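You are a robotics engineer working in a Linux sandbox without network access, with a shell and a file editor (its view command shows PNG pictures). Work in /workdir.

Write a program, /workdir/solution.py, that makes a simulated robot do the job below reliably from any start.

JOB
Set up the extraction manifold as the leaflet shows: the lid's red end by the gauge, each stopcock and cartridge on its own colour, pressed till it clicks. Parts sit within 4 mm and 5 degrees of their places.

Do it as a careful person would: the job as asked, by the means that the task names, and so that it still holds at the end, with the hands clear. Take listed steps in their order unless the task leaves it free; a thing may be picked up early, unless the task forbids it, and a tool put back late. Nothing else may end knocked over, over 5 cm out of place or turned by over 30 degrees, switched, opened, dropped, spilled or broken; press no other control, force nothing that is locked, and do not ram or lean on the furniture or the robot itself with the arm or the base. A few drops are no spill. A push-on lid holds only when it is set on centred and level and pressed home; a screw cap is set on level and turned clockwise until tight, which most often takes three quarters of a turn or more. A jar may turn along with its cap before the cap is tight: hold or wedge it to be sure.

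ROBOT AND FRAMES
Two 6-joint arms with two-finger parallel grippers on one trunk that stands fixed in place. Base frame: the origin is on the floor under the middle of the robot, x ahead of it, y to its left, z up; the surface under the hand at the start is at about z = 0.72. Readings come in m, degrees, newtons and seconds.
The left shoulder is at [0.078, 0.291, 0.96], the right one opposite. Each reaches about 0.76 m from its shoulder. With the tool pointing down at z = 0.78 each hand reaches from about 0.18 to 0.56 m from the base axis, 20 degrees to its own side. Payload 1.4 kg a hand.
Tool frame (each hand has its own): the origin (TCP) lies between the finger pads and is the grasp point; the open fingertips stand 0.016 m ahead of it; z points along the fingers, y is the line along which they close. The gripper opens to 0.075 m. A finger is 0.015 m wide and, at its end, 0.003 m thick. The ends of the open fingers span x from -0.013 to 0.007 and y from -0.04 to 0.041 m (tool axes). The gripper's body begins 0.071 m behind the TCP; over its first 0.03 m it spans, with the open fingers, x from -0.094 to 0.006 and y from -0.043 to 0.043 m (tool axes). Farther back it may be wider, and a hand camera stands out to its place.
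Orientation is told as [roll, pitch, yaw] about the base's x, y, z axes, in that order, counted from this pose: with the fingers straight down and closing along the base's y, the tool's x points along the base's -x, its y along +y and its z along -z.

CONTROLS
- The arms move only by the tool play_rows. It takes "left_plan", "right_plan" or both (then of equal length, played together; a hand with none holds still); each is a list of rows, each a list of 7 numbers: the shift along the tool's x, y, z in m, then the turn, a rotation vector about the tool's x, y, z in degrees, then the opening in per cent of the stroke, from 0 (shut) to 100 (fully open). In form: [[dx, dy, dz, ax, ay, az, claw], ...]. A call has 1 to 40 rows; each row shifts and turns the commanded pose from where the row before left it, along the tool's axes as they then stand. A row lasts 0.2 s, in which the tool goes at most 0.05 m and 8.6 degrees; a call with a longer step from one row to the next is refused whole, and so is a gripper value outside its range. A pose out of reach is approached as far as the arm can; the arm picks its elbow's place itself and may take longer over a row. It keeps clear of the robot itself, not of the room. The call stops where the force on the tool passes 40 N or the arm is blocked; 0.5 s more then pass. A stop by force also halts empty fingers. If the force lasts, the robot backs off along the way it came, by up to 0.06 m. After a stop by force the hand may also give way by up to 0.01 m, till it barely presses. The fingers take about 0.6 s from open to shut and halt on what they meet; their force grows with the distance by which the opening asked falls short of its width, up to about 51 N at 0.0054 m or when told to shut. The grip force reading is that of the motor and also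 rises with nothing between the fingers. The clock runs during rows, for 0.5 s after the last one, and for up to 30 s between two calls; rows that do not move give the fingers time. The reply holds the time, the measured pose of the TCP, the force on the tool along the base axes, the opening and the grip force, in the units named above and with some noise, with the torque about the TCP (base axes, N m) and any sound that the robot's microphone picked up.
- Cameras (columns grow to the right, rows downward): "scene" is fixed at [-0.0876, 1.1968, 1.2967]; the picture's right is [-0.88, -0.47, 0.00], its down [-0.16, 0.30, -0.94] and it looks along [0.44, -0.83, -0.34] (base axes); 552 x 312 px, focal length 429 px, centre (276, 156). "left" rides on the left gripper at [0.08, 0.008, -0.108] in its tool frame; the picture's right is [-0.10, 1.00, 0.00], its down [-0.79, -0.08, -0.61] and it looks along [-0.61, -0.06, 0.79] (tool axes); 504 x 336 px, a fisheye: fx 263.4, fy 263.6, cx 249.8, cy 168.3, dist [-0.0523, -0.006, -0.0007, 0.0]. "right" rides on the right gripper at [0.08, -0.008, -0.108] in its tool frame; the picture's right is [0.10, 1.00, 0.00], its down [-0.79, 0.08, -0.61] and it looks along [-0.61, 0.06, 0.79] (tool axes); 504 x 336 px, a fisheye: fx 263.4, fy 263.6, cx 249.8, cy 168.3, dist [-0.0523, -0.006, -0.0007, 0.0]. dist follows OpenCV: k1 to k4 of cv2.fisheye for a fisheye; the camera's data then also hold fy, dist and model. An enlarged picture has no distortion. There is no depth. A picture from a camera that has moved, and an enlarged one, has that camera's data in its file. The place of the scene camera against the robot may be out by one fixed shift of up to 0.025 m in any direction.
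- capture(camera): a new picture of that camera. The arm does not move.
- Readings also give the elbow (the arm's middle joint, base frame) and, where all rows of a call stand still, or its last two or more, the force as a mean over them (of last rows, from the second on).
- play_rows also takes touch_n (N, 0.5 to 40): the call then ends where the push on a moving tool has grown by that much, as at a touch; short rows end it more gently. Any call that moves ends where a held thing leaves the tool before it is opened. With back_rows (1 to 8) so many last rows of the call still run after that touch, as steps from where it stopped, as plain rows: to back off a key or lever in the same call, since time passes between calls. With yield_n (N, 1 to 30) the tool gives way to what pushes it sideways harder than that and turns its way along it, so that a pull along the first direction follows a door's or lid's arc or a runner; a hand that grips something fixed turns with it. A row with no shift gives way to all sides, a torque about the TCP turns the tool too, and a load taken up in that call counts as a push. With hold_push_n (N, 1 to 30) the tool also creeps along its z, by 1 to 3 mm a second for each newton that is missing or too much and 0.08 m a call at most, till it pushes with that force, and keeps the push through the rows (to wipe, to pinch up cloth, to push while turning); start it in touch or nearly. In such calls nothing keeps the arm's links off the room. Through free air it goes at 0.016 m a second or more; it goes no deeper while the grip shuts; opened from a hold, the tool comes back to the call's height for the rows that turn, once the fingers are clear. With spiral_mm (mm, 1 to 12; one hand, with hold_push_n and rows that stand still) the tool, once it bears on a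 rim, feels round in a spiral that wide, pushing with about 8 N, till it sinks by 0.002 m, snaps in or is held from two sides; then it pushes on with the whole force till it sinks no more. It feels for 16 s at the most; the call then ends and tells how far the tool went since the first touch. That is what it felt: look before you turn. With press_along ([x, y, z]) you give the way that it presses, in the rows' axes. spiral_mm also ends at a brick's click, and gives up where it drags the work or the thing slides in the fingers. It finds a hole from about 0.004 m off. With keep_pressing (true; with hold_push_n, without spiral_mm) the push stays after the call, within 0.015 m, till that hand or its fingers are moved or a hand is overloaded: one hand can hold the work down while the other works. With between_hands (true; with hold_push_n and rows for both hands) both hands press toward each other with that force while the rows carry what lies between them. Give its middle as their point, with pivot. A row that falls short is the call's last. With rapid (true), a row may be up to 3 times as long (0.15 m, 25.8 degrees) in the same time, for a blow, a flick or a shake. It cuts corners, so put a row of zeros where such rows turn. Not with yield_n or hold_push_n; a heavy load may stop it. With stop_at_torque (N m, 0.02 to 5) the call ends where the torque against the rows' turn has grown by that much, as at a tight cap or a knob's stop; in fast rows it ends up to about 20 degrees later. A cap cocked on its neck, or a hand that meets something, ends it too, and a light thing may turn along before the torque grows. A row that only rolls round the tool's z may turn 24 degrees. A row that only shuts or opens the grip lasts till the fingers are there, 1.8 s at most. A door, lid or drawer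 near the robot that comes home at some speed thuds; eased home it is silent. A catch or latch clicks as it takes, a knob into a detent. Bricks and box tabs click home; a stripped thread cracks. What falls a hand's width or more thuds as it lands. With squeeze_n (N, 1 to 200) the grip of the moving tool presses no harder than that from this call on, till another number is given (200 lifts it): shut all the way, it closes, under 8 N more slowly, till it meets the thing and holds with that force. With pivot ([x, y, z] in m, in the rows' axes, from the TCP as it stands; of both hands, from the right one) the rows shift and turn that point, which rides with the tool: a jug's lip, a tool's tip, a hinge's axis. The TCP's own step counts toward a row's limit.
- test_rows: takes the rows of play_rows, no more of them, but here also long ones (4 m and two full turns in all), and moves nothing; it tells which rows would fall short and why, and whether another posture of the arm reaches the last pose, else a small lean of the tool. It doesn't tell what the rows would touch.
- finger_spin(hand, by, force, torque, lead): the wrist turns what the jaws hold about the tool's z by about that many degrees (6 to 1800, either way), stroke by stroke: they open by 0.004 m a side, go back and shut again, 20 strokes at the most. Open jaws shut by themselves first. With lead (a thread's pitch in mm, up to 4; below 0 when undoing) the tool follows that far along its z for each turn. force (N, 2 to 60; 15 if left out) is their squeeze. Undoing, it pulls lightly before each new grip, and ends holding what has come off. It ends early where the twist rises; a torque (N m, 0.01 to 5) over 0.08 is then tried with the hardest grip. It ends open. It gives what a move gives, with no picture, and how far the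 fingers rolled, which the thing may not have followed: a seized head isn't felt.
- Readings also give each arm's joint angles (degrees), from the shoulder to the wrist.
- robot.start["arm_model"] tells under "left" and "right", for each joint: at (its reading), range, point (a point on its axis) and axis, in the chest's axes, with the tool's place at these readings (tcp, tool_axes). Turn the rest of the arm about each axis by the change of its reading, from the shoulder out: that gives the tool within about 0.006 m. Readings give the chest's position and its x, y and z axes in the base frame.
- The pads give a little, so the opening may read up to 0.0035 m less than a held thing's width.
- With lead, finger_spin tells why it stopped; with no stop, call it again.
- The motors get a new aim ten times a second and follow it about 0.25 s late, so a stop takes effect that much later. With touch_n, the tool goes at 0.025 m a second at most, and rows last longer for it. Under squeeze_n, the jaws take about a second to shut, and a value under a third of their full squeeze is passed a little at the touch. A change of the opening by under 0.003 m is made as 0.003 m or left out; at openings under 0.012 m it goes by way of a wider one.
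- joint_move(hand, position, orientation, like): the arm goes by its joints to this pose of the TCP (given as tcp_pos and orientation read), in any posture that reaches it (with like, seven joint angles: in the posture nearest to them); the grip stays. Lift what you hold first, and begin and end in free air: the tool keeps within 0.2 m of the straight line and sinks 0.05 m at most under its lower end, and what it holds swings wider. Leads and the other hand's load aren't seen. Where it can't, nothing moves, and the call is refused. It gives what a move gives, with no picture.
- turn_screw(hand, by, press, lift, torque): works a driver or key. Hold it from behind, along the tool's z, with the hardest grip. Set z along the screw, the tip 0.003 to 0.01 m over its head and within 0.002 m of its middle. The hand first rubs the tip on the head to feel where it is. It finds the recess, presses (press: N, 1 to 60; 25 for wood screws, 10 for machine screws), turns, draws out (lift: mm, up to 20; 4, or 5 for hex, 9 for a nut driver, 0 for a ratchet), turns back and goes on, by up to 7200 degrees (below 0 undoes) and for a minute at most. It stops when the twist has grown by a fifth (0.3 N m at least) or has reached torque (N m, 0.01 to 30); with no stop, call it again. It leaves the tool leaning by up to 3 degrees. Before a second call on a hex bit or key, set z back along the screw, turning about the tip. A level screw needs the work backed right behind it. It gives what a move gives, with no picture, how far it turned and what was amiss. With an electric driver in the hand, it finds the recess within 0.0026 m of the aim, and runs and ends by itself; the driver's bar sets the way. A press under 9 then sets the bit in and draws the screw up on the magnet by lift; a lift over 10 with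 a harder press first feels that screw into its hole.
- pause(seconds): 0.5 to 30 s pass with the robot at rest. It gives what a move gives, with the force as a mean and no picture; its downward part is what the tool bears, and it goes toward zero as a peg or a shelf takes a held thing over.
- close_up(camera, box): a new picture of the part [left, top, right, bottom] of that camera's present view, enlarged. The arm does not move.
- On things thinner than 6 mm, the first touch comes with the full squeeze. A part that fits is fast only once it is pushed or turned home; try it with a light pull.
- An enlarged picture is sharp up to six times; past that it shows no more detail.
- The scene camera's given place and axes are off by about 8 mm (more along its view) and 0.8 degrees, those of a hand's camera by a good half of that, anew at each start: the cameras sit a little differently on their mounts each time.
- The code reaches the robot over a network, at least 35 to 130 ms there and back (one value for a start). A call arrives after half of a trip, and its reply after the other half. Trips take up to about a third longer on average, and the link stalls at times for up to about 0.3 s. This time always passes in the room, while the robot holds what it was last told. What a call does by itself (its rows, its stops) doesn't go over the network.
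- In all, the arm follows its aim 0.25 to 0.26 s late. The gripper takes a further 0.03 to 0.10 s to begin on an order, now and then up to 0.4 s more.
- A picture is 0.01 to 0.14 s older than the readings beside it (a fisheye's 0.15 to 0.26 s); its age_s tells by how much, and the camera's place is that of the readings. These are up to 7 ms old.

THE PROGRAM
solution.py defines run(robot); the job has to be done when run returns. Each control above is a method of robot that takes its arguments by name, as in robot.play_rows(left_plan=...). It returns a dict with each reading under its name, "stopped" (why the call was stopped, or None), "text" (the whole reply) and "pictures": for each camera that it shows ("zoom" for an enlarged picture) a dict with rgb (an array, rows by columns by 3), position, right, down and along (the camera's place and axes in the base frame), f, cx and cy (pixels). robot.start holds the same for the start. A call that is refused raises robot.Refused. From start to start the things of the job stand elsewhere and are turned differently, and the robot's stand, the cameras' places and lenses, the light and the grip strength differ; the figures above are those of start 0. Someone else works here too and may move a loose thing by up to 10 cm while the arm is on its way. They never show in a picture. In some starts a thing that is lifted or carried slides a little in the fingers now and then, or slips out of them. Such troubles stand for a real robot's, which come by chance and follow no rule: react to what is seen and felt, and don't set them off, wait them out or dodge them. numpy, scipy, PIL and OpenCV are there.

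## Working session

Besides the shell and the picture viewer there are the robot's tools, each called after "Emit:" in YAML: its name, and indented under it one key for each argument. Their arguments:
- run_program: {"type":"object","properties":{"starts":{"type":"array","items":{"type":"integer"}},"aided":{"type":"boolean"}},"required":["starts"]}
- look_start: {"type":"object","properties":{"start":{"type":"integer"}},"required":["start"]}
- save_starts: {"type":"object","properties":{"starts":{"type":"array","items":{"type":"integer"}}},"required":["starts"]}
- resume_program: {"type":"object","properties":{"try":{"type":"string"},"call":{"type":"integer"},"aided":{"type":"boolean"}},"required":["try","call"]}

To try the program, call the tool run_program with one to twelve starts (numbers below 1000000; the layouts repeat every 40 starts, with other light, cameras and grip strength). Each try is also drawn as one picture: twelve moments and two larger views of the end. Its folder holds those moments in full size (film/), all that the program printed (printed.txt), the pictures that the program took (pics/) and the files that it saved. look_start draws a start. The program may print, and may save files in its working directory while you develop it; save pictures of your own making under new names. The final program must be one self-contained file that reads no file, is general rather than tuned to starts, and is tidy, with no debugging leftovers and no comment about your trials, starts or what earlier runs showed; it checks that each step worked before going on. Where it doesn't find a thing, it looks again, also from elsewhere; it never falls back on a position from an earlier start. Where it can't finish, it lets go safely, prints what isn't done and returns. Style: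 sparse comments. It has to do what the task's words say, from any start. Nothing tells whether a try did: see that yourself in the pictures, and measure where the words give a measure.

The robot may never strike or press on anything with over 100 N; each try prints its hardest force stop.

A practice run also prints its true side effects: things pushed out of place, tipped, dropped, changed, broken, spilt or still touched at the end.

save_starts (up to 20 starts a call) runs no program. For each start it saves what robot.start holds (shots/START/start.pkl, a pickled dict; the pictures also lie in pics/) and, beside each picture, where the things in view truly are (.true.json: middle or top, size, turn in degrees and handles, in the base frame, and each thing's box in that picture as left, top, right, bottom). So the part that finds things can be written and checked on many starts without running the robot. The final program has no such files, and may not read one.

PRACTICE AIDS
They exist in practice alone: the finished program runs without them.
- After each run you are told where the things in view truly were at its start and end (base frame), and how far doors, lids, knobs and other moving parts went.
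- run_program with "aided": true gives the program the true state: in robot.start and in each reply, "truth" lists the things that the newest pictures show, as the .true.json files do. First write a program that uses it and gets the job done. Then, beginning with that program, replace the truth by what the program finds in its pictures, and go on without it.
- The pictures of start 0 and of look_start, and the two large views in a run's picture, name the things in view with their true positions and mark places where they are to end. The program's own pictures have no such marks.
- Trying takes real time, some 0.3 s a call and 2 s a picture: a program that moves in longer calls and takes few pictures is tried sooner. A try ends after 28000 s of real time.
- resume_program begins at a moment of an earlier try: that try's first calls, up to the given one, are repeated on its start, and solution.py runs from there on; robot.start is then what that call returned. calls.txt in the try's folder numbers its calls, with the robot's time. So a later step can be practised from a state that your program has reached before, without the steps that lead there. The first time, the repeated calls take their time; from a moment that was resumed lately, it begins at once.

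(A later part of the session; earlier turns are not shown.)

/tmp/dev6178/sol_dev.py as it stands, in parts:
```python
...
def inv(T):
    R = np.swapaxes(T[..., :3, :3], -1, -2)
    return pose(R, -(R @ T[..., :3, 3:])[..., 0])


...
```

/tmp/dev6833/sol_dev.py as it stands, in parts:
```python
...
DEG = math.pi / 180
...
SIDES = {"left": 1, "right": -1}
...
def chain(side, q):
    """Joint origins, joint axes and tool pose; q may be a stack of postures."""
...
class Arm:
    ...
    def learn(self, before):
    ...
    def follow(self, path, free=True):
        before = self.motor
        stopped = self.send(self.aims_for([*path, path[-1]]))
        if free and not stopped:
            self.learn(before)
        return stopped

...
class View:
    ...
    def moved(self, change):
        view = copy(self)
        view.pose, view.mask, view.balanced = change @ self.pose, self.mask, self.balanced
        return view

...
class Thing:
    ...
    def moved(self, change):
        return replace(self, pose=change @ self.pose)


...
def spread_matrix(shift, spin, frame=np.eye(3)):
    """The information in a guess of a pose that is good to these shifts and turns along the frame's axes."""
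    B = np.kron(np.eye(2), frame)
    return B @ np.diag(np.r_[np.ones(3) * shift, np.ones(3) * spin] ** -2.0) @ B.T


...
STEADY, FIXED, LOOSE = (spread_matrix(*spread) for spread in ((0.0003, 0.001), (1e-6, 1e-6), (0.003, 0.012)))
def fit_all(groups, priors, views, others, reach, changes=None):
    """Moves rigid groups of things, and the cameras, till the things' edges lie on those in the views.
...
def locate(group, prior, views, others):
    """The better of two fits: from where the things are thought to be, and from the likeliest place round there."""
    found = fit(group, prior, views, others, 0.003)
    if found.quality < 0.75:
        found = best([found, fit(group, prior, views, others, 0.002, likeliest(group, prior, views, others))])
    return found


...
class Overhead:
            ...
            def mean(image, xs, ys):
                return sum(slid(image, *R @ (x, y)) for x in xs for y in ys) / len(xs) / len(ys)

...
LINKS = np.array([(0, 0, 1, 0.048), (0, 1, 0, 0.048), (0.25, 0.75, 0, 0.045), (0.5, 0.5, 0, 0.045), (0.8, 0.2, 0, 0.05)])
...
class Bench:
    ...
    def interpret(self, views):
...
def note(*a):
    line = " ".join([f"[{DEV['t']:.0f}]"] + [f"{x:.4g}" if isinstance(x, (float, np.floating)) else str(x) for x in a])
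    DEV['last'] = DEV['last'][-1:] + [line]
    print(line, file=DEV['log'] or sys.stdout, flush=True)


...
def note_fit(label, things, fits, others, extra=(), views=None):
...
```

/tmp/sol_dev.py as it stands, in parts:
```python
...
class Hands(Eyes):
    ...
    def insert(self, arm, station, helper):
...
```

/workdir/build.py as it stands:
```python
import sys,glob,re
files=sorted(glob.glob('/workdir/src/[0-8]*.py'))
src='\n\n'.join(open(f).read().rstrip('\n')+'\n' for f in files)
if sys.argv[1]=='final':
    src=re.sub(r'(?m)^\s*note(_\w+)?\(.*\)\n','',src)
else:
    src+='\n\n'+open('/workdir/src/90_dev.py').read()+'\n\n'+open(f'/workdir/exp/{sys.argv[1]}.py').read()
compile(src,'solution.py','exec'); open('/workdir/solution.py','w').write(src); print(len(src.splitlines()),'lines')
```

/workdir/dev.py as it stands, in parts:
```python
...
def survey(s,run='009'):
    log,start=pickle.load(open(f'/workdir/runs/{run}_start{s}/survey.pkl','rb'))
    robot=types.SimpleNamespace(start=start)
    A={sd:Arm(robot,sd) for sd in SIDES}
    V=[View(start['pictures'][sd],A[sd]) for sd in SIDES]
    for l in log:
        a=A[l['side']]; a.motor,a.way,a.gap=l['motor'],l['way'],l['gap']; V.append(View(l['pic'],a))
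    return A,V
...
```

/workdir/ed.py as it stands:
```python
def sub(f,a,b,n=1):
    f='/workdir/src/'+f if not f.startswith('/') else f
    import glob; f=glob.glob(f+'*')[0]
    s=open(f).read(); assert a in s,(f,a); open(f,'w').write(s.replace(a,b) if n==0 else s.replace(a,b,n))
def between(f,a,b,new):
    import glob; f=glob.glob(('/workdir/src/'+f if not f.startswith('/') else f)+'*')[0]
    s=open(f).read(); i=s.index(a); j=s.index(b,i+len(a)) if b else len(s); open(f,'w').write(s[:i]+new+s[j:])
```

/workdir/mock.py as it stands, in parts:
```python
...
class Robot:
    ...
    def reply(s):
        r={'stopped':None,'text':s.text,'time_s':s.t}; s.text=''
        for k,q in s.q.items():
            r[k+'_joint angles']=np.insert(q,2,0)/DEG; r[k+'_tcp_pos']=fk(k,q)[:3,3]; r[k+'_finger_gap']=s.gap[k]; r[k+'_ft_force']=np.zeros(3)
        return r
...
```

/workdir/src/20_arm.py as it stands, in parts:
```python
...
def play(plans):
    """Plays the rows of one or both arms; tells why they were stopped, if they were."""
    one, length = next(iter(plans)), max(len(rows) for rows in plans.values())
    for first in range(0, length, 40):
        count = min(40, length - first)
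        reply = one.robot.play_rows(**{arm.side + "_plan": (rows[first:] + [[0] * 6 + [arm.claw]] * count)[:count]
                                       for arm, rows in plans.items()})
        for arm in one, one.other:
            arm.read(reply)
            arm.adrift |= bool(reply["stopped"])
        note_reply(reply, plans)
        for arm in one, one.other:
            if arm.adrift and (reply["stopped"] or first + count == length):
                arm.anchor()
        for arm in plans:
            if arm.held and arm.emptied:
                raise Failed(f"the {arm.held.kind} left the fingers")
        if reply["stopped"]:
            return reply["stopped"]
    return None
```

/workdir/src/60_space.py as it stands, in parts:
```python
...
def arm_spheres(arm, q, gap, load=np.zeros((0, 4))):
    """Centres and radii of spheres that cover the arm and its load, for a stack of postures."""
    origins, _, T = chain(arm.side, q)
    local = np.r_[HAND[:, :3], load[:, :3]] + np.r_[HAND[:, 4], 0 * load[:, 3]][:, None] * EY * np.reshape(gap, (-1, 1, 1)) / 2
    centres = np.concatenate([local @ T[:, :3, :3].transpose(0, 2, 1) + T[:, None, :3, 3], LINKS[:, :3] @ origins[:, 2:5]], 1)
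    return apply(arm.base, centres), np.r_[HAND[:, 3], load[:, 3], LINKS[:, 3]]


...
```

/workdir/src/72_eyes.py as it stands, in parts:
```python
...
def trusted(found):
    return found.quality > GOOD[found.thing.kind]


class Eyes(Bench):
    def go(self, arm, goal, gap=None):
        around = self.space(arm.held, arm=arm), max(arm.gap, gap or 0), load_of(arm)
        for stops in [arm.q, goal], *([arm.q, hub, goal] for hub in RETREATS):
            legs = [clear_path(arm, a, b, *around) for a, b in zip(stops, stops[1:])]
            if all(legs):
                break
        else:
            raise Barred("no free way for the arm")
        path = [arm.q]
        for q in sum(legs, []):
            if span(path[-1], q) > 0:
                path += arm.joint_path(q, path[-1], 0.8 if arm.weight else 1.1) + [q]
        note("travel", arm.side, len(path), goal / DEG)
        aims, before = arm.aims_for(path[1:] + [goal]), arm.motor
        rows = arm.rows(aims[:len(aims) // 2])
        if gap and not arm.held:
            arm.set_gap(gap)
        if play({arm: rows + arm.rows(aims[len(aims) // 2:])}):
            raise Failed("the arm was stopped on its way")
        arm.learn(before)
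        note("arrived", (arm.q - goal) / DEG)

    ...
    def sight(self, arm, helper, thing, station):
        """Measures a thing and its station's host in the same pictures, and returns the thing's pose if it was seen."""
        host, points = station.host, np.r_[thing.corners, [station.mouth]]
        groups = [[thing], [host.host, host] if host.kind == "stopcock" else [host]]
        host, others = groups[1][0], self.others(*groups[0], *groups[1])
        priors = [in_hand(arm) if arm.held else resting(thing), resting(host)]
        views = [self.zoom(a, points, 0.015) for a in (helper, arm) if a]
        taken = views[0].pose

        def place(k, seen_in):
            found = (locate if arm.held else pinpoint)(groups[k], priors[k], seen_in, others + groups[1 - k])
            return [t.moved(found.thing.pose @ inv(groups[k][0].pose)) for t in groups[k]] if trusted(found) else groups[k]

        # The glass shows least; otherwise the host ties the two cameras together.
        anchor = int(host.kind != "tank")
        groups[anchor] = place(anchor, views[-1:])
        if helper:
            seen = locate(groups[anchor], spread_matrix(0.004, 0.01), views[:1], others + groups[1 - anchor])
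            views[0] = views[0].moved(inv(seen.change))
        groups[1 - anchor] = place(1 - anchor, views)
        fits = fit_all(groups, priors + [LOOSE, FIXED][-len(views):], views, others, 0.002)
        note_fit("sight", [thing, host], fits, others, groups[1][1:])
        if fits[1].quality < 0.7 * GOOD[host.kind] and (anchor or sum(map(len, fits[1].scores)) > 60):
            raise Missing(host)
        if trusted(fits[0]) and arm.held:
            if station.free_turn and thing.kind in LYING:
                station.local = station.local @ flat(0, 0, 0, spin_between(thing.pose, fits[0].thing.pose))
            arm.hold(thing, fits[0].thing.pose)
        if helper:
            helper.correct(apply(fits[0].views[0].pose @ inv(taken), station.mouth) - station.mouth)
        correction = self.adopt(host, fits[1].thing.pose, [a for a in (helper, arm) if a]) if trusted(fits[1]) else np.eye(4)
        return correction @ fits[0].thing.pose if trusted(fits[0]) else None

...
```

```bash
cd /workdir && cat src/40_fit.py | sed -n 95,238p; grep -h "SAYS" runs/01[3-7]_start*/log.txt | sed 's/^\[[0-9]*\] //; s/[0-9.]\+/N/g' | sort | uniq -c | sort -rn | head -20
```

```text
        self.scale = view.lens.f[0] / norm(thing.centre - view.eye)
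        if reach and len(self):
            self._find_steps(int(np.clip(reach * self.scale, 3, 45)) + 3)

    def __len__(self):
        return len(self.k)

    def _find_steps(self, span):
        ticks = np.arange(-span, span + 1.0)
        line = self.pixels[:, None] + ticks[:, None] * self.normal[:, None]
        aside = self.normal[:, None] @ [[0, 1], [-1, 0]]
        rgb = sum(sample(self.view.balanced, line + s * aside) for s in (-1, 0, 1)) / 3
        slope = norm(rgb[:, 2:] - rgb[:, :-2])
        before, peak, after = slope[:, :-2], slope[:, 1:-1], slope[:, 2:]
        hsv, seen = hsv_of(rgb), self.view.sees(line)
        tops = (peak > before) & (peak >= after) & seen[:, :-4] & seen[:, 4:]
        self.strength = tops * edge_strength(*self.paint[:, :, None], hsv[:, :-4], hsv[:, 4:], peak)
        self.places = ticks[2:-2] + np.clip((after - before) / (4 * peak - 2 * (after + before) + 1e-9), -0.5, 0.5)

    def misses(self, pixels, blur):
        """For the edge points at these pixels: how far off the likeliest step is, and its weight."""
        miss = self.places - ((pixels - self.pixels) * self.normal).sum(1)[:, None]
        score = self.strength / (1 + (miss / blur) ** 2) ** 2
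        chosen = np.arange(len(self)), score.argmax(1)
        return miss[chosen], score[chosen]

    def scores(self, pixels=None):
        return self.misses(self.pixels if pixels is None else pixels, 2 + 0.00015 * self.scale)[1]

    def agreement(self, changes, blur):
        """For each rigid change of the thing, the summed strength of the blurred picture's steps under its edges."""
        few, width = slice(None, None, len(self) // 70 + 1), max(blur * self.scale, 1.2)
        image = cv2.blur(self.view.balanced, (int(0.75 * width) * 2 + 1,) * 2)
        pixels = self.view.project(self.points[few] @ changes[:, :3, :3].transpose(0, 2, 1) + changes[:, None, :3, 3])
        inside, outside = (sample(image, pixels + side * width * self.normal[few]) for side in (-1, 1))
        strength = edge_strength(*self.paint[:, few], hsv_of(inside), hsv_of(outside), norm(outside - inside) * 0.7)
        return len(self) * (strength * self.view.sees(pixels)).mean(1)


def spread_matrix(shift, spin, frame=np.eye(3)):
    """The information in a guess of a pose that is good to these shifts and turns along the frame's axes."""
    B = np.kron(np.eye(2), frame)
    return B @ np.diag(np.r_[np.ones(3) * shift, np.ones(3) * spin] ** -2.0) @ B.T


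def outlines_of(group, view, others, reach=0.0):
    outlines = [Outline(t, view, others + [u for u in group if u is not t], reach) for t in group]
    return [o for o in outlines if len(o)]


def likeliest(group, prior, views, others):
    """The rigid change of these things, among many drawn from the prior, that best lays their edges on those seen."""
    outlines = [o for view in views for o in outlines_of(group, view, others)]
    spread, leaders = np.linalg.cholesky(inv(prior)), np.zeros((6, 6))
    for count, shrink, blur in (600, 1.2, 0.002), (240, 0.35, 0.0012), (120, 0.12, 0.0007):
        trials = np.tile(leaders, (count // 6, 1)) + shrink * DRAWS[:count]
        changes = motion(trials @ spread.T, group[0].centre)
        score = sum(o.agreement(changes, blur) for o in outlines) / (sum(map(len, outlines)) + 30) - 0.004 * norm(trials) ** 2
        leaders = trials[np.argsort(-score)[:6]]
    return changes[score.argmax()]


@dataclass
class Fit:
    thing: Thing
    change: np.ndarray
    scores: list
    views: list

    @property
    def quality(self):
        return sum(s.sum() for s in self.scores) / (sum(map(len, self.scores)) + 5)


STEADY, FIXED, LOOSE = (spread_matrix(*spread) for spread in ((0.0003, 0.001), (1e-6, 1e-6), (0.003, 0.012)))


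def fit_all(groups, priors, views, others, reach, changes=None):
    """Moves rigid groups of things, and the cameras, till the things' edges lie on those in the views.

    The priors, and the changes to begin from, are those of the groups and then those of the views."""
    n, centres = len(groups), [group[0].centre for group in groups] + [view.eye for view in views]
    changes = np.array(changes or [np.eye(4)] * len(centres))
    for near in reach, reach / 2.5, reach / 6:
        placed, begun, outlines = [[t.moved(c) for t in group] for group, c in zip(groups, changes)], inv(changes), []
        for k, i in product(range(n), range(n, len(centres))):
            rest = others + [t for group in placed if group is not placed[k] for t in group]
            outlines += [(k, i, o) for o in outlines_of(placed[k], views[i - n].moved(changes[i]), rest, 1.5 * near)]
        for blur in near * np.array([1, 0.8, 0.6, 0.45]):
            H, scores = np.zeros((6 * len(centres),) * 2), [[np.zeros(0) for _ in views] for _ in groups]
            g = -np.concatenate([prior @ twist_of(*at) for prior, *at in zip(priors, changes, centres)])
            pivots, now = [apply(*at) for at in zip(changes, centres)], [v.moved(c) for v, c in zip(views, changes[n:])]
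            for k, prior in enumerate(priors):
                H[6 * k:6 * k + 6, 6 * k:6 * k + 6] = prior
            for k, i, o in outlines:
                view, P = now[i - n], apply(changes[k] @ begun[k], o.points)
                pixels = view.project(P)
                miss, score = o.misses(pixels, max(blur * o.scale, 1.2 + 0.0001 * o.scale))
                scores[k][i - n] = np.r_[scores[k][i - n], o.scores(pixels)]
                move = np.einsum("ni,nij->nj", o.normal, view.lens.slope(view.local(P))) @ view.pose[:3, :3].T
                J = np.hstack([move, cross(P - pivots[k], move), -move, cross(pivots[i] - P, move)])
                weight = score / (0.6 + 0.0001 * o.scale) ** 2 / (1 + len(P) / 60)
                both = np.r_[6 * k:6 * k + 6, 6 * i:6 * i + 6]
                H[np.ix_(both, both)] += J.T @ (J * weight[:, None])
                g[both] += J.T @ (miss * weight)
            changes = np.array([motion(*step) for step in zip(np.linalg.solve(H, g).reshape(-1, 6), pivots)]) @ changes
    return [Fit(group[0].moved(change), change, s, now) for group, change, s in zip(groups, changes, scores)]


def fit(group, prior, views, others, reach, start=np.eye(4)):
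    """The last view is taken to be right, unless there are many."""
    plays = [STEADY] * (len(views) - 1) + [STEADY if len(views) > 3 else FIXED]
    return fit_all([group], [prior] + plays, views, others, reach, [start] + [np.eye(4)] * len(views))[0]


def best(fits):
    return max(fits, key=lambda found: found.quality, default=None)


def locate(group, prior, views, others):
    """The better of two fits: from where the things are thought to be, and from the likeliest place round there."""
    found = fit(group, prior, views, others, 0.003)
    if found.quality < 0.75:
        found = best([found, fit(group, prior, views, others, 0.002, likeliest(group, prior, views, others))])
    return found


def best_roll(stopcock, views, others):
    """The stopcock turned about its axis to where its handle shows, or at least isn't missed."""
    def worth(place):
        outlines = [o for v in views for o in outlines_of([replace(stopcock, pose=place)], v, others, 0.001)]
        shown = sum((o.misses(o.pixels, 2 + 0.0005 * o.scale)[1] - 0.35)[(o.paint == WHITE).any(0)].sum() for o in outlines)
        return shown - abs(spin_between(stopcock.pose, place))

    places = stopcock.pose @ pose(turn(2, np.arange(-180, 180, 15) * DEG))
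    return replace(stopcock, pose=max(places[places[:, 2, 1] < 0.3], key=worth))


def pinpoint(group, prior, views, others):
    """Like locate, with any turn of a stopcock about its axis."""
    found = locate(group, prior, views, others)
    if group[0].kind == "stopcock":
        found = fit([best_roll(found.thing, views, others)], prior, views, others, 0.002)
    return found
    673 SAYS stops so far: N
    327 SAYS left joints allow a turn about the tool's z of: [N, -N]
     96 SAYS stops so far: N, the hardest at N N
     26 SAYS right hand out of reach, approached as far as the arm can: row N (row N: the arm would meet the robot's body; short by N m and N degrees)
      9 SAYS heard: snap
      7 SAYS the left forearm leant on something, up to N N
      6 SAYS right hand out of reach, approached as far as the arm can: row N (row N: joint N at its end (N is at the shoulder); short by N m and N degrees)
      5 SAYS stopped in row N (left hand): the arm was blocked; the commanded pose is now the measured one
      5 SAYS right joints allow a turn about the tool's z of: [N, -N]
      5 SAYS left hand out of reach, approached as far as the arm can: row N (row N: the arm would meet the robot's body; short by N m and N degrees)
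      4 SAYS stopped in row N (right hand): the arm was blocked; the commanded pose is now the measured one
      2 SAYS stopped in row N (left hand): the force on the tool passed its limit at N N (the readings are from after the stop); the commanded pose is now the measured one
      2 SAYS left hand out of reach, approached as far as the arm can: row N (row N: the arm would meet the other arm; short by N m and N degrees)
      1 SAYS the right forearm leant on something, up to N N
      1 SAYS stopped in row N (right hand): the held thing left the tool; the commanded pose is now the measured one
      1 SAYS stopped in row N (left hand): the held thing left the tool; the commanded pose is now the measured one
      1 SAYS stopped in row N (left hand): the arm was blocked (forearm on something outside); the commanded pose is now the measured one
      1 SAYS heard: thud
```

```bash
cd /workdir && cat > /tmp/e1.py <<'EOF'
from ed import *
between('72', "        taken = views[0].pose\n", "        note_fit(\"sight\"", """        tries = []
        for anchor in [0] if host.kind == "tank" else [1, 0]:
            if not tries or any(len(s) > 40 and s.mean() < 0.4 for found in tries[0] for s in found.scores):
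                tries.append(fit_pair(groups, priors, views, others, anchor, locate if arm.held else pinpoint))
        fits = max(tries, key=lambda pair: pair[0].quality + pair[1].quality)
""")
sub('72', "(anchor or sum(", "(host.kind != \"tank\" or sum(")
sub('72', "fits[0].views[0].pose @ inv(taken)", "fits[0].views[0].pose @ inv(views[0].pose)")
sub('72', """class Eyes(Bench):
""", """def fit_pair(groups, priors, views, others, anchor, finder):
    \"\"\"Fits two groups of things in the views of one or both hands; the anchor group ties the cameras together.\"\"\"
    def place(k, seen_in):
        found = finder(groups[k], priors[k], seen_in, others + groups[1 - k])
        if trusted(found):
            groups[k] = [t.moved(found.thing.pose @ inv(groups[k][0].pose)) for t in groups[k]]

    groups, views = list(groups), list(views)
    place(anchor, views[-1:])
    if len(views) > 1:
        seen = locate(groups[anchor], spread_matrix(0.004, 0.01), views[:1], others + groups[1 - anchor])
        views[0] = views[0].moved(inv(seen.change))
    place(1 - anchor, views)
    return fit_all(groups, priors + [LOOSE, FIXED][-len(views):], views, others, 0.002)


class Eyes(Bench):
""")
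sub('20', """arm.adrift |= bool(reply["stopped"])""", """arm.adrift |= bool(reply["stopped"]) or f"{arm.side} hand out of reach" in reply["text"]""")
sub('72', """        arm.learn(before)
        note("arrived\"""", """        if abs(arm.stray).max() > 2.2 * DEG:
            arm.anchor()
            arm.follow([goal], False)
        else:
            arm.learn(before)
        note("arrived\"""")
sub('60', """    origins, _, T = chain(arm.side, q)
    local = np.r_""", """    origins, axes, T = chain(arm.side, q)
    motor = origins[:, 4:5] + 0.048 * SIDES[arm.side] * axes[:, 4:5]
    local = np.r_""")
sub('60', "LINKS[:, :3] @ origins[:, 2:5]], 1)", "LINKS[:, :3] @ origins[:, 2:5], motor], 1)")
sub('60', "load[:, 3], LINKS[:, 3]]", "load[:, 3], LINKS[:, 3], 0.039]")
EOF
PYTHONPATH=/workdir python3 /tmp/e1.py && sed -n '/def sight/,/def search/p' src/72_eyes.py && cat ed.py t51.py; grep -n "\[-1\]\|\[-5\]\|radii\[" src/6*.py | head -20
```

```text
    def sight(self, arm, helper, thing, station):
        """Measures a thing and its station's host in the same pictures, and returns the thing's pose if it was seen."""
        host, points = station.host, np.r_[thing.corners, [station.mouth]]
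        groups = [[thing], [host.host, host] if host.kind == "stopcock" else [host]]
        host, others = groups[1][0], self.others(*groups[0], *groups[1])
        priors = [in_hand(arm) if arm.held else resting(thing), resting(host)]
        views = [self.zoom(a, points, 0.015) for a in (helper, arm) if a]
        tries = []
        for anchor in [0] if host.kind == "tank" else [1, 0]:
            if not tries or any(len(s) > 40 and s.mean() < 0.4 for found in tries[0] for s in found.scores):
                tries.append(fit_pair(groups, priors, views, others, anchor, locate if arm.held else pinpoint))
        fits = max(tries, key=lambda pair: pair[0].quality + pair[1].quality)
        note_fit("sight", [thing, host], fits, others, groups[1][1:])
        if fits[1].quality < 0.7 * GOOD[host.kind] and (host.kind != "tank" or sum(map(len, fits[1].scores)) > 60):
            raise Missing(host)
        if trusted(fits[0]) and arm.held:
            if station.free_turn and thing.kind in LYING:
                station.local = station.local @ flat(0, 0, 0, spin_between(thing.pose, fits[0].thing.pose))
            arm.hold(thing, fits[0].thing.pose)
        if helper:
            helper.correct(apply(fits[0].views[0].pose @ inv(views[0].pose), station.mouth) - station.mouth)
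        correction = self.adopt(host, fits[1].thing.pose, [a for a in (helper, arm) if a]) if trusted(fits[1]) else np.eye(4)
        return correction @ fits[0].thing.pose if trusted(fits[0]) else None

    # -- searching

    def search(self, thing, holes=()):
def sub(f,a,b,n=1):
    f='/workdir/src/'+f if not f.startswith('/') else f
    import glob; f=glob.glob(f+'*')[0]
    s=open(f).read(); assert a in s,(f,a); open(f,'w').write(s.replace(a,b) if n==0 else s.replace(a,b,n))
def between(f,a,b,new):
    import glob; f=glob.glob(('/workdir/src/'+f if not f.startswith('/') else f)+'*')[0]
    s=open(f).read(); i=s.index(a); j=s.index(b,i+len(a)) if b else len(s); open(f,'w').write(s[:i]+new+s[j:])
from mock import *
for s in map(int,sys.argv[1:]):
    J=job_for(s); out=[]; t0=time.process_time()
    def nt(*a):
        n=len(out)
        if a[0]=='==': out.append(' |'+''.join(w[0] for w in str(a[1]).split()))
        if a[0]=='leg': out.append(f" {a[1][0]}{a[2]:.0f}t{a[4]:.0f}")
        if a[0]=='seat' and a[1]>5: out.append(f" SEAT{a[1]:.0f}")
        if a[0]=='press' and a[1]==7: out.append(f"P{a[2]:.0f}")
        if a[0]=='shoved': out.append(f" SHOVE{a[2]*1000:.0f}")
        if a[0]=='STUCK': out.append("?")
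        if a[0]=='TROUBLE' and out.count(f" [{a[1]}]")<2: out.append(f" [{a[1]}]")
    M.note=nt
    try:
        for k in STEPS: J.place(J.members(k))
        J.park()
    except Failed as e: out.append(f" FAILED {e}")
    print(s,f"t{J.robot.t:.0f} pics{J.robot.pics} cpu{time.process_time()-t0:.0f}",''.join(out)[:900],flush=True)
src/60_space.py:58:        tube(DARK, r, z - r, z + r, x=x, y=y) for (x, y, z), r in zip(1000 * centres[0, big], 1000 * radii[big] + 20)]
src/60_space.py:166:    return (norm(point + t[..., None] * way - centres[:, None]) > radii[:, None]).all(0)
```

```bash
cd /workdir && cat src/62_grips.py src/64_routes.py
```

```text
# ---------------------------------------------------------------- choosing grips

TURNS = 48
PUSH = 16
TILTS = (-120, -105, -90, -75, -60, -50, -42, -30, -15, 0, 15, 30, 45, 55, 62, 70, 80, 90, 105, 120, 132)
PADS = np.array([-0.002, 0, 0.01])
TIP_CORNERS = np.array([[0.0055, 0, 0.016], [-0.009, 0, 0.016]])
# Where a part may be pinched: the stretch of its axis, its width there, heights, depth of the axis in the fingers, cost.
LUER = (1, 9), 4.7, (-2, 1), 4.2, 2
PINCHES = {
    "vial": [((0, 92), 16, (72, 82), 7, 0), ((0, 92), 16, (15, 45), 7, 1)],
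    "stopcock": [((9, 41), 13, (31, 36, 38.5, 42.5), 6, 0), ((9, 41), 13, (38.5,), 3.4, 2.5), LUER],
    "cartridge": [((12, 71), 15, (20, 28, 37, 45, 53), 7.8, 0), ((12, 71), 15, (28, 50), 4.2, 2.5), LUER],
}
RING = np.array([heading(a) for a in np.arange(0, 360, 10) * DEG])
KNOBS = {
    "vial": np.zeros((0, 3)),
    "stopcock": np.r_[list(product((-1.7, 1.7), (-12, -9), np.linspace(13, 27, 5))), 6.4 * RING + 9 * EZ] / 1000,
    "cartridge": np.r_[10.5 * RING + 72 * EZ, 7.4 * RING + 12 * EZ, 4 * RING + 9 * EZ] / 1000,
}
SPINS = pose(turn(2, np.arange(TURNS) * 2 * math.pi / TURNS))


@dataclass
class Grips:
    """Tool poses in a thing's frame; those of a round part are each tried at all turns about its axis."""
    pose: np.ndarray
    width: np.ndarray
    cost: np.ndarray
    becomes: np.ndarray
    spins: np.ndarray


def tilt_of(grasp):
    return math.atan2(-grasp[2, 0], -grasp[2, 2])


def contact(kind, grasp, span):
    """How much of this stretch of the axis lies between the pads."""
    axis = np.arange(*span, 0.5)[:, None] * EZ / 1000
    return under_finger(apply(inv(grasp), axis), -0.001).sum() * 0.0005


def fouls(kind, grasps, width):
    """Whether the pads would meet a handle or a flange first."""
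    back = inv(grasps)
    knobs = KNOBS[kind] @ np.swapaxes(back[..., :3, :3], -1, -2) + back[..., None, :3, 3]
    return (under_finger(knobs, 0.0015) & (abs(knobs[..., 1]) > width[..., None] / 2 + 0.0002)).any(-1)


@cache
def grips_for(kind):
    if kind not in PINCHES:
        return bar_grips(kind)
    found = []
    for (span, width, heights, depth, base), tilt in product(PINCHES[kind], np.array(TILTS) * DEG):
        along = np.array([math.sin(tilt), 0, math.cos(tilt)])
        across = cross(along, EY) * (1 if tilt >= 0 else -1)
        pad = along * (along @ (-0.002, 0, 0.011)) + across * ((TIP_CORNERS @ across).max() - depth / 1000)
        R = turn(1, -tilt) @ DOWN
        for height in heights if abs(tilt) > 48 * DEG or not base else ():
            grasp = pose(R, height / 1000 * EZ - R @ pad)
            length = contact(kind, grasp, span)
            if length >= min(0.0062, width / 1000 - 0.001) and not fouls(kind, SPINS @ grasp, np.array(width / 1000)).all():
                cost = base + max(0.011 - length, 0) * 120 + min(max(tilt - 45 * DEG, -0.7 * tilt, 0), 0.8) * 0.8
                found.append((grasp, width / 1000, cost, len(found)))
    if kind == "stopcock":
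        # End to end, which serves to lay it down elsewhere.
        for side, x in product((1, -1), (0.001, -0.002, -0.0045)):
            R = turn(0, side * math.pi / 2)
            found.append((pose(R, 0.0205 * EZ - R @ (x, 0, 0.0115)), 0.041, 1 + 200 * abs(x + 0.002), len(found)))
    return Grips(*map(np.array, zip(*found)), SPINS)


def bar_grips(kind):
    """Pinches across the carrier's top deck or the lid's bar; one that leans becomes square as the fingers shut."""
    width, depth = {"carrier": (0.032, 0.012), "lid": (0.028, 0.0145)}[kind]
    found = []
    for x, tilt, side, k in product(np.arange(-1, 2) * 0.02, np.r_[-30:51:10, 55] * DEG, (0, math.pi), range(-3, 4)):
        lean = 6 * k * DEG
        R = turn(0, lean) @ turn(2, side) @ turn(1, -tilt) @ DOWN
        tip = TIP_CORNERS.mean(0) - 0.005 * EZ
        lowest = ((TIP_CORNERS - tip) @ R[2]).min()
        if kind == "lid":
            lowest -= abs(math.sin(lean)) * (width / 2 + 0.005)
        place = (x, 0, EXTENT[kind][2] - depth - lowest) - R @ tip
        found.append((pose(R, place), width, (x / 0.025) ** 2 + abs(tilt) + (lean / (12 * DEG)) ** 2, len(found) - k))
    return Grips(*map(np.array, zip(*found)), SPINS[:1])


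@dataclass(eq=False)
class Station:
    """A place where a thing can rest: in what (None for the bench), where in it, and how deep."""
    host: Thing
    local: np.ndarray
    depth: float = 0.0
    cost: float = 0.0
    free_turn: bool = True
    clicks: bool = False
    drop: float = 0.0

    @property
    def pose(self):
        return self.host.pose @ self.local if self.host else self.local

    @property
    def seat(self):
        return shifted(self.pose, -self.drop * EZ)

    @property
    def mouth(self):
        return apply(self.pose, self.depth * EZ)

    @property
    def lift(self):
        return self.depth + 0.018

    @property
    def upright(self):
        return self.pose[2, 2] > 0.7

    def holds(self, thing):
        miss, lean, big = thing.at() - self.seat[:3, 3], norm(cross(thing.axis, self.pose[:3, 2])), thing.kind in SIGNS
        return (thing.host is self.host and thing.fast >= self.clicks and norm(miss[:2]) < 0.012
                and miss[2] < (0.008 if big else 0.0055) and lean < (3.5 if big else 8) * DEG)


def opening(kind, width, upright):
    """The least gap with which the fingers come and go."""
    return np.maximum(width, 0.021 * (upright and kind == "cartridge")) + (0.005 if kind in PINCHES else 0.008)


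def hardest_push(arm, q):
    """The downward push at which the command would lie so far beyond the tool that the arm counts as blocked."""
    J = jacobian(arm.side, q, PADS)
    give = J[..., 2, :] / STIFFNESS
    lead = (J @ give[..., None])[..., 0]
    spare = np.where(give > 0, q - LOW, HIGH - q) / (abs(give) + 1e-9)
    return np.minimum(np.minimum(0.095 / norm(lead[..., :3]), 14.5 * DEG / norm(lead[..., 3:])), spare.min(-1))


def visit_costs(arm, kind, grips, station, space, per_metre=0.0, grace=0.0):
    """The cost of each grip, at each turn, on a thing at this station; infinite where it can't be had.

    A grace of 1 waives the margins, for a thing that is already in hand."""
    T = station.pose @ grips.spins @ grips.pose[:, None]
    gap = np.broadcast_to(opening(kind, grips.width, station.upright)[:, None], T.shape[:2])
    tips = T[..., 2, 3] + (T[..., 2, :3] @ TIP_CORNERS.T).min(-1) - abs(T[..., 2, 1]) * (gap / 2 + 0.002)
    which = np.flatnonzero((tips > TABLE + 0.0003 - 0.005 * grace) & (T[..., 2, 2] < 0.1 + 0.2 * grace))
    T, gap = T.reshape(-1, 4, 4)[which], gap.ravel()[which]
    q, slack = reachable(arm, T)
    above, spare = reachable(arm, shifted(T, station.lift * EZ))
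    slack = np.minimum(slack, spare)
    costs = np.full(tips.size, np.inf)
    keep = (slack > -3.5 * DEG * grace) & (abs(above - q).max(-1, initial=0) < 1)
    if keep.any():
        centres, radii = arm_spheres(arm, q[keep], gap[keep])
        clear = np.minimum(space.clearance(centres, radii, 0.008), space.clearance(centres + 0.02 * EZ, radii, 0.008))
        cost = 1.5 * np.maximum(1 - slack[keep] / (8 * DEG), 0) ** 2 + 1.5 * np.exp(-np.maximum(clear, -0.01) / 0.002)
        cost += 0.15 * q[keep, 5] ** 2 + per_metre * span(q[keep], arm.q)
        if station.clicks:
            cost += np.maximum(PUSH - hardest_push(arm, q[keep]), 0) ** 2 / 8
        costs[which[keep]] = np.where((clear > -0.004 - 0.001 * grace) & (headroom(centres, radii) > -0.005 * grace), cost, np.inf)
    return costs.reshape(tips.shape)
# ------------------------------------------------- routes from a thing's place to its goal

RELAY = 3.0
# Heights at which a fingertip catches behind the bar of a big thing.
HOOKS = {"lid": (0.018, 0.025), "carrier": (0.055,)}
CHANCE = np.random.default_rng(1)


@dataclass
class Leg:
    """One pick and one put."""
    cost: float
    arm: Arm
    grasp: np.ndarray
    hold: np.ndarray
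    width: float
    station: Station


def squared(place):
    """A round part's pose without its turn about its axis, and that turn in steps."""
    R = frame_along(place[:3, 2], EX if place[2, 2] > 0.7 else EZ)
    return pose(R, place[:3, 3]), round(yaw_of(R.T @ place[:3, :3]) / (2 * math.pi) * TURNS)


def route(thing, goals, relays, arms, space, whim=0.0, limit=np.inf):
    """The first leg of the cheapest way to a goal; relays() gives places to set the thing down between.

    Whim adds that much chance to the costs, so that a grip that failed is not tried for ever.
    The first pick may cost no more than the limit."""
    kind, grips = thing.kind, grips_for(thing.kind)
    turns = len(grips.spins)
    here, roll = squared(thing.pose) if turns > 1 else (thing.pose, 0)
    own = grips.cost[:, None] + np.zeros(turns)
    if turns > 1:
        own += np.where(fouls(kind, grips.spins @ grips.pose[:, None], grips.width[:, None]), np.inf, 0)
    picks = [own + np.roll(visit_costs(arm, kind, grips, Station(None, here, thing.depth), space, 0.3), -roll, 1) for arm in arms]
    picks = np.where(np.array(picks) < limit + whim, picks, np.inf) + whim * CHANCE.random(np.shape(picks))
    if not np.isfinite(picks).any():
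        return None

    def table(station):
        return np.array([visit_costs(arm, kind, grips, station, space) for arm in arms])

    tables = [table(goal)[:, grips.becomes] for goal in goals]
    puts = [goal.cost + (t.min(-1, keepdims=True) + 0 * own.clip(0, 1) if goal.free_turn else t) for goal, t in zip(goals, tables)]
    stations = list(goals)
    if np.min(np.array(puts) + picks) > np.min(picks) + RELAY + 1:
        stops = [(s, t) for s in relays() for t in [table(s)] if np.isfinite(t).any()]
        shift = (np.arange(turns) + np.arange(turns)[:, None]) % turns
        for _ in range(2):
            onward = own + np.min(puts, 0)
            puts, stations = puts[:len(goals)], list(goals)
            for station, t in stops:
                # What it costs to get on from the relay, for each turn that the thing may be left in.
                rolled = t[..., shift]
                value = (rolled + onward[:, :, None]).min((0, 1, 3))
                if np.isfinite(value).any():
                    puts.append(RELAY + station.cost + (rolled + value[:, None]).min(2)[:, grips.becomes])
                    stations.append(replace(station, cost=np.minimum(value - value.min(), 5)))
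    total = np.array(puts) + picks
    s, a, g, f = np.unravel_index(total.argmin(), total.shape)
    if np.isfinite(total.min()):
        return Leg(total.min(), arms[a], *(grips.spins[f] @ grips.pose[[g, grips.becomes[g]]]), grips.width[g], stations[s])
    return None


def free_spots(thing, space, count):
    """Places on the bench, well apart, where the thing could lie clear of everything."""
    spheres = load_spheres(thing, np.eye(4))
    grid = product(np.arange(0.29, 0.66, 0.025), np.arange(-0.35, 0.4, 0.025), np.arange(0, 360, 30) * DEG)
    if thing.kind in LYING:
        places = np.array([squared(laid(thing.kind, 0, *spot, 0, TABLE).pose)[0] for spot in grid])
    else:
        places = np.array([flat(x, y, TABLE, yaw) for x, y, yaw in grid])
    centres = spheres[:, :3] @ places[:, :3, :3].transpose(0, 2, 1) + places[:, None, :3, 3]
    room = np.minimum(space.clearance(centres, spheres[:, 3], 0.035), centres[..., 0].min(1) - 0.245)
    middles = centres.mean(1)
    worth = np.where(room > 0.012, 6 * room - norm(middles[:, :2] - (0.35, 0)), -np.inf)
    spots = []
    for _ in range(count):
        k = worth.argmax()
        if np.isfinite(worth[k]):
            spots.append(Station(None, places[k], 0, 30 * (0.035 - room[k])))
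            alike = (places[:, :3, :3] * places[k, :3, :3]).sum((1, 2)) > 2.9
            worth[alike & (norm(middles - middles[k]) < 0.07)] = -np.inf
    return spots


def shove_poses(thing, way):
    """Tool poses that have the shut fingertips just behind the thing, or behind its bar, and their costs."""
    azimuth, tilt, roll, behind, height = np.array(list(product(
        np.arange(0, 360, 30) * DEG, np.arange(0, 61, 15) * DEG, np.arange(0, 360, 30) * DEG,
        (0.016, 0.022, 0.029, 0.037, 0.048), HOOKS.get(thing.kind, [0.002])))).T
    R = turn(2, azimuth) @ turn(1, -tilt) @ turn(2, roll) @ DOWN
    tips = thing.centre - behind[:, None] * way - R @ TIP_CORNERS.mean(0)
    tips[:, 2] = thing.corners[:, 2].min() + height - (R[:, 2] @ TIP_CORNERS.T).min(1)
    return pose(R, tips), tilt + 30 * behind + 50 * height


def plan_shove(thing, arms, space):
    """Which arm shoves the thing to more room or within reach: its first pose, the way and the length."""
    spheres, big = load_spheres(thing, inv(thing.pose)), thing.kind in HOOKS
    ways = [way for way in RING if not big or abs(way @ thing.pose[:3, 1]) > 0.85]
    shifts = np.array([length * way for way in ways for length in (0, 0.015, 0.03, 0.045, 0.06)]).reshape(-1, 5, 3)
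    room = space.clearance(spheres[:, :3] + shifts.reshape(-1, 1, 3), spheres[:, 3], 0.035).reshape(-1, 5)
    far = np.min([abs(norm(thing.centre + shifts - shoulder(arm.side)) - 0.45) for arm in arms], 0)
    worth = (0.5 if big else 6) * room - far + 0.01 * CHANCE.random(room.shape)
    worth[np.minimum.accumulate(room, 1) < np.minimum(room[:, :1], 0.012) - 0.001] = -np.inf
    for i, k in np.argwhere(worth > worth[:, :1] + 0.012)[np.argsort(-worth[worth > worth[:, :1] + 0.012])][:30]:
        starts, costs = shove_poses(thing, ways[i])
        choices = []
        for arm in arms:
            q, slack = reachable(arm, np.array([shifted(starts, shift) for shift in (0 * EZ, shifts[i, k], 0.025 * EZ)]))
            fit = np.flatnonzero((slack.min(0) > 0) & (np.ptp(q, axis=0).max(1) < 0.7))
            if len(fit):
                first, last = (arm_spheres(arm, postures[fit], 0) for postures in q[:2])
                clear = np.minimum(np.minimum(space.clearance(*first), space.clearance(*last)), headroom(*first) + 0.004)
                cost = costs[fit] + 2 * np.exp(-clear / 0.003) + np.exp(-slack.min(0)[fit] / (4 * DEG))
                cost[(clear < 0) | (Space([thing.hull]).clearance(*first) < 0.002)] = np.inf
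                choices += [(cost.min(), arm, starts[fit[cost.argmin()]])] * bool(np.isfinite(cost.min()))
        if choices:
            return *min(choices, key=lambda choice: choice[0])[1:], ways[i], norm(shifts[i, k]) + 0.005
    raise Stuck(f"the {thing} can't be reached")
```

```bash
cd /workdir && python3 build.py w && (python3 t51.py 0 1 2 3 4 5 > /tmp/m1.txt 2>&1 & python3 t51.py 6 7 8 9 10 11 > /tmp/m2.txt 2>&1; wait; cat /tmp/m1.txt /tmp/m2.txt | cut -c1-420); free -m; cat > /tmp/mem.py <<'EOF'
import sys; sys.path.insert(0,'/workdir')
from dev import *
import resource
print(resource.getrusage(0).ru_maxrss/1e3)
A,V=survey(0); print(resource.getrusage(0).ru_maxrss/1e3)
B=Bench.__new__(Bench); B.robot=None; B.arms=list(A.values()); B.things=[]; B.posts=[]; B.arms[0].other,B.arms[1].other=B.arms[::-1]
t=time.process_time(); B.interpret(V); print(resource.getrusage(0).ru_maxrss/1e3, time.process_time()-t)
EOF
python3 /tmp/mem.py
```

```text
2751 lines
0 t947 pics154 cpu30  |c l1t20 |v l0t-0 |v l0t15 |v l0t15 |v l0t30 |v l0t30 |v l0t30 |l r6t50 l1t20 |rs? |os l9t-180 r5t70 l1t30 |ys r6t70 l1t15 |gs l1t30 |bs r6t70 l1t30 |ps r11t90 l3t62 |rs? |rs? SHOVE35 r10t-180 r3t55 |rc l2t-50 |oc r9t80 SEAT5 |yc l2t-30 |gc r6t70 SEAT6 |bc l3t-42 |pc l5t-42
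1 t943 pics164 cpu26  |c l2t10 |v l0t-0 |v l0t-0 |v l0t-0 |v l0t15 |v l0t15 |v l0t30 |l? |l? |l? SHOVE65 r3t55 |rs r8t90 l0t30 |os l10t-180 l5t70 l0t30 |ys r5t70 l0t30 |gs l5t70 l0t30 |bs l5t70 l0t30 |ps r5t70 l0t30 |rc l3t-50 |oc l5t-60 |yc l8t-90 l1t-42 |gc r5t70 |bc l2t-60 |pc l1t-42
2 t840 pics142 cpu26  |c l1t10 |v l0t15 |v l0t15 |v l0t15 |v l0t15 |v l0t15 |v l0t15 |l r2t40 |rs l1t30 |os r9t90 l0t30 |ys r5t70 l0t30 |gs r8t90 l0t15 |bs l1t-0 |ps r6t-180 l1t55 |rc l2t-30 |oc r6t80 SEAT6 |yc r6t120 l1t-42 |gc r3t62 |bc r3t-30 |pc l2t-42
3 t939 pics159 cpu29  |c l1t20 |v l0t15 |v l0t30 |v l0t30 |v l0t30 |v l0t30 |v l0t15 |l r6t50 l1t-0 |rs l5t70 l0t30 |os l6t-180 l1t-50 |ys l6t-60 l0t30 |gs r9t-60 l1t62 |bs l5t80 l0t30 |ps r5t70 l0t-0 |rc l6t-60 |oc l2t-42 |yc l1t-50 |gc r7t70 SEAT6 |bc r6t-42 l1t-42 |pc l1t-42
4 t865 pics142 cpu26  |c l1t20 |v l0t-0 |v l0t-0 |v l0t-0 |v l0t15 |v l0t15 |v l0t30 |l r5t40 l0t-0 |rs r8t-50 l0t30 |os l10t-75 l3t70 |ys r5t80 l0t30 |gs l10t-180 l3t70 |bs r6t-180 l1t62 |ps l1t30 |rc l2t-30 |oc r6t70 SEAT5 |yc l6t70 |gc r9t90 SEAT6 |bc r4t-50 |pc r3t-50
5 t973 pics167 cpu27  |c? |c? |c l3t10 |v l0t-0 |v l0t-0 |v l0t-0 |v l0t15 |v l0t15 |v l0t30 |l? |l? |l r11t30 r5t40 l0t-0 |rs r6t-50 l1t45 |os r9t-180 r5t70 l0t15 |ys r6t90 l0t30 |gs l0t15 |bs r5t70 l0t30 |ps r5t70 l1t45 |rc l1t-42 |oc r7t-42 l2t-42 |yc l1t-42 |gc r7t70 SEAT6 |bc l2t-50 |pc l3t-42
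6 t1014 pics167 cpu30  |c l4t-20 |v l0t15 |v l0t15 |v l0t30 |v l0t30 |v l0t30 |v l0t30 |l r7t40 l1t40 |rs l10t90 l2t45 |os l6t70 l1t30 |ys r10t-180 l5t70 l1t30 |gs r4t30 l0t30 |bs r4t15 l0t30 |ps r6t80 l0t30 |rc? |oc r6t-50 SEAT6 |yc l3t-42 |gc r6t70 SEAT6 |bc r8t80 SEAT6 |pc r9t-90 l1t62 |rc r5t-42
7 t999 pics164 cpu24  |c l1t10 |v l0t-0 |v l0t-0 |v l0t-0 |v l0t-0 |v l0t15 |v l0t15 |l r5t40 l1t-0 |rs r5t80 l1t-0 |os r6t-50 l1t30 |ys r6t70 l1t-0 |gs l1t15 |bs r8t80 l1t30 |ps l1t30 |rc l1t-42 |oc r7t-42 l2t-50 |yc l1t-30 |gc r6t-42 l1t-42 |bc l2t-42 |pc r7t-42 l2t-42
8 t1024 pics165 cpu36  |c l9t10 l5t55 |v r0t45 |v l0t30 |v r0t30 |v r0t45 |v r0t45 |v l4t-0 r0t30 |l? |l? |l? SHOVE65 r14t40 l9t-20 l3t55 |rs r10t90 r1t45 |os r7t80 r2t45 |ys r2t45 |gs? |bs r9t-180 l4t70 |ps r7t70 l2t30 |gs? |gs? SHOVE65 r8t70 r3t45 |rc r3t-30 |oc r3t-42 |yc r4t-60 |gc r4t70 |bc r9t90 SEAT6 |pc r6t70
9 t928 pics152 cpu23  |c l3t40 |v r0t30 |v r0t30 |v r0t30 |v r0t30 |v l0t30 |v r1t45 |l? |l? |l? SHOVE65 r2t30 |rs r7t70 l0t30 |os l6t90 l1t30 |ys r5t80 r0t30 |gs r8t90 r1t45 |bs r8t-105 r2t-50 |ps r0t15 |rc r4t-60 |oc r8t-60 |yc r4t62 |gc r3t-50 |bc r1t-30 |pc r5t80
10 t951 pics162 cpu23  |c l1t10 |v l0t-0 |v l0t15 |v l0t15 |v l0t15 |v l0t15 |v l0t15 |l l6t50 l1t-0 |rs l6t80 l0t30 |os r6t90 l0t15 |ys r5t70 l0t15 |gs r5t70 l0t-0 |bs l0t-0 |ps l9t80 l5t70 l0t45 |rc l1t-42 |oc l2t-42 |yc l7t80 |gc r6t-42 l1t-42 |bc l1t-42 |pc l1t-42
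11 t825 pics144 cpu20  |c l2t20 |v l0t-0 |v l0t-0 |v l0t-0 |v l0t15 |v l0t15 |v l0t30 |l r3t50 |rs r8t90 l1t30 |os l1t-15 |ys l0t30 |gs l5t80 l0t45 |bs l5t70 l0t30 |ps l6t-60 l0t-0 |rc l4t-50 |oc l5t-60 |yc l2t-42 |gc l1t-42 |bc l1t-42 |pc l1t-42
               total        used        free      shared  buff/cache   available
Mem:            3984         344        3484          13         382        3640
Swap:              0           0           0
65.548
72.352
335.824 9.645222788
```

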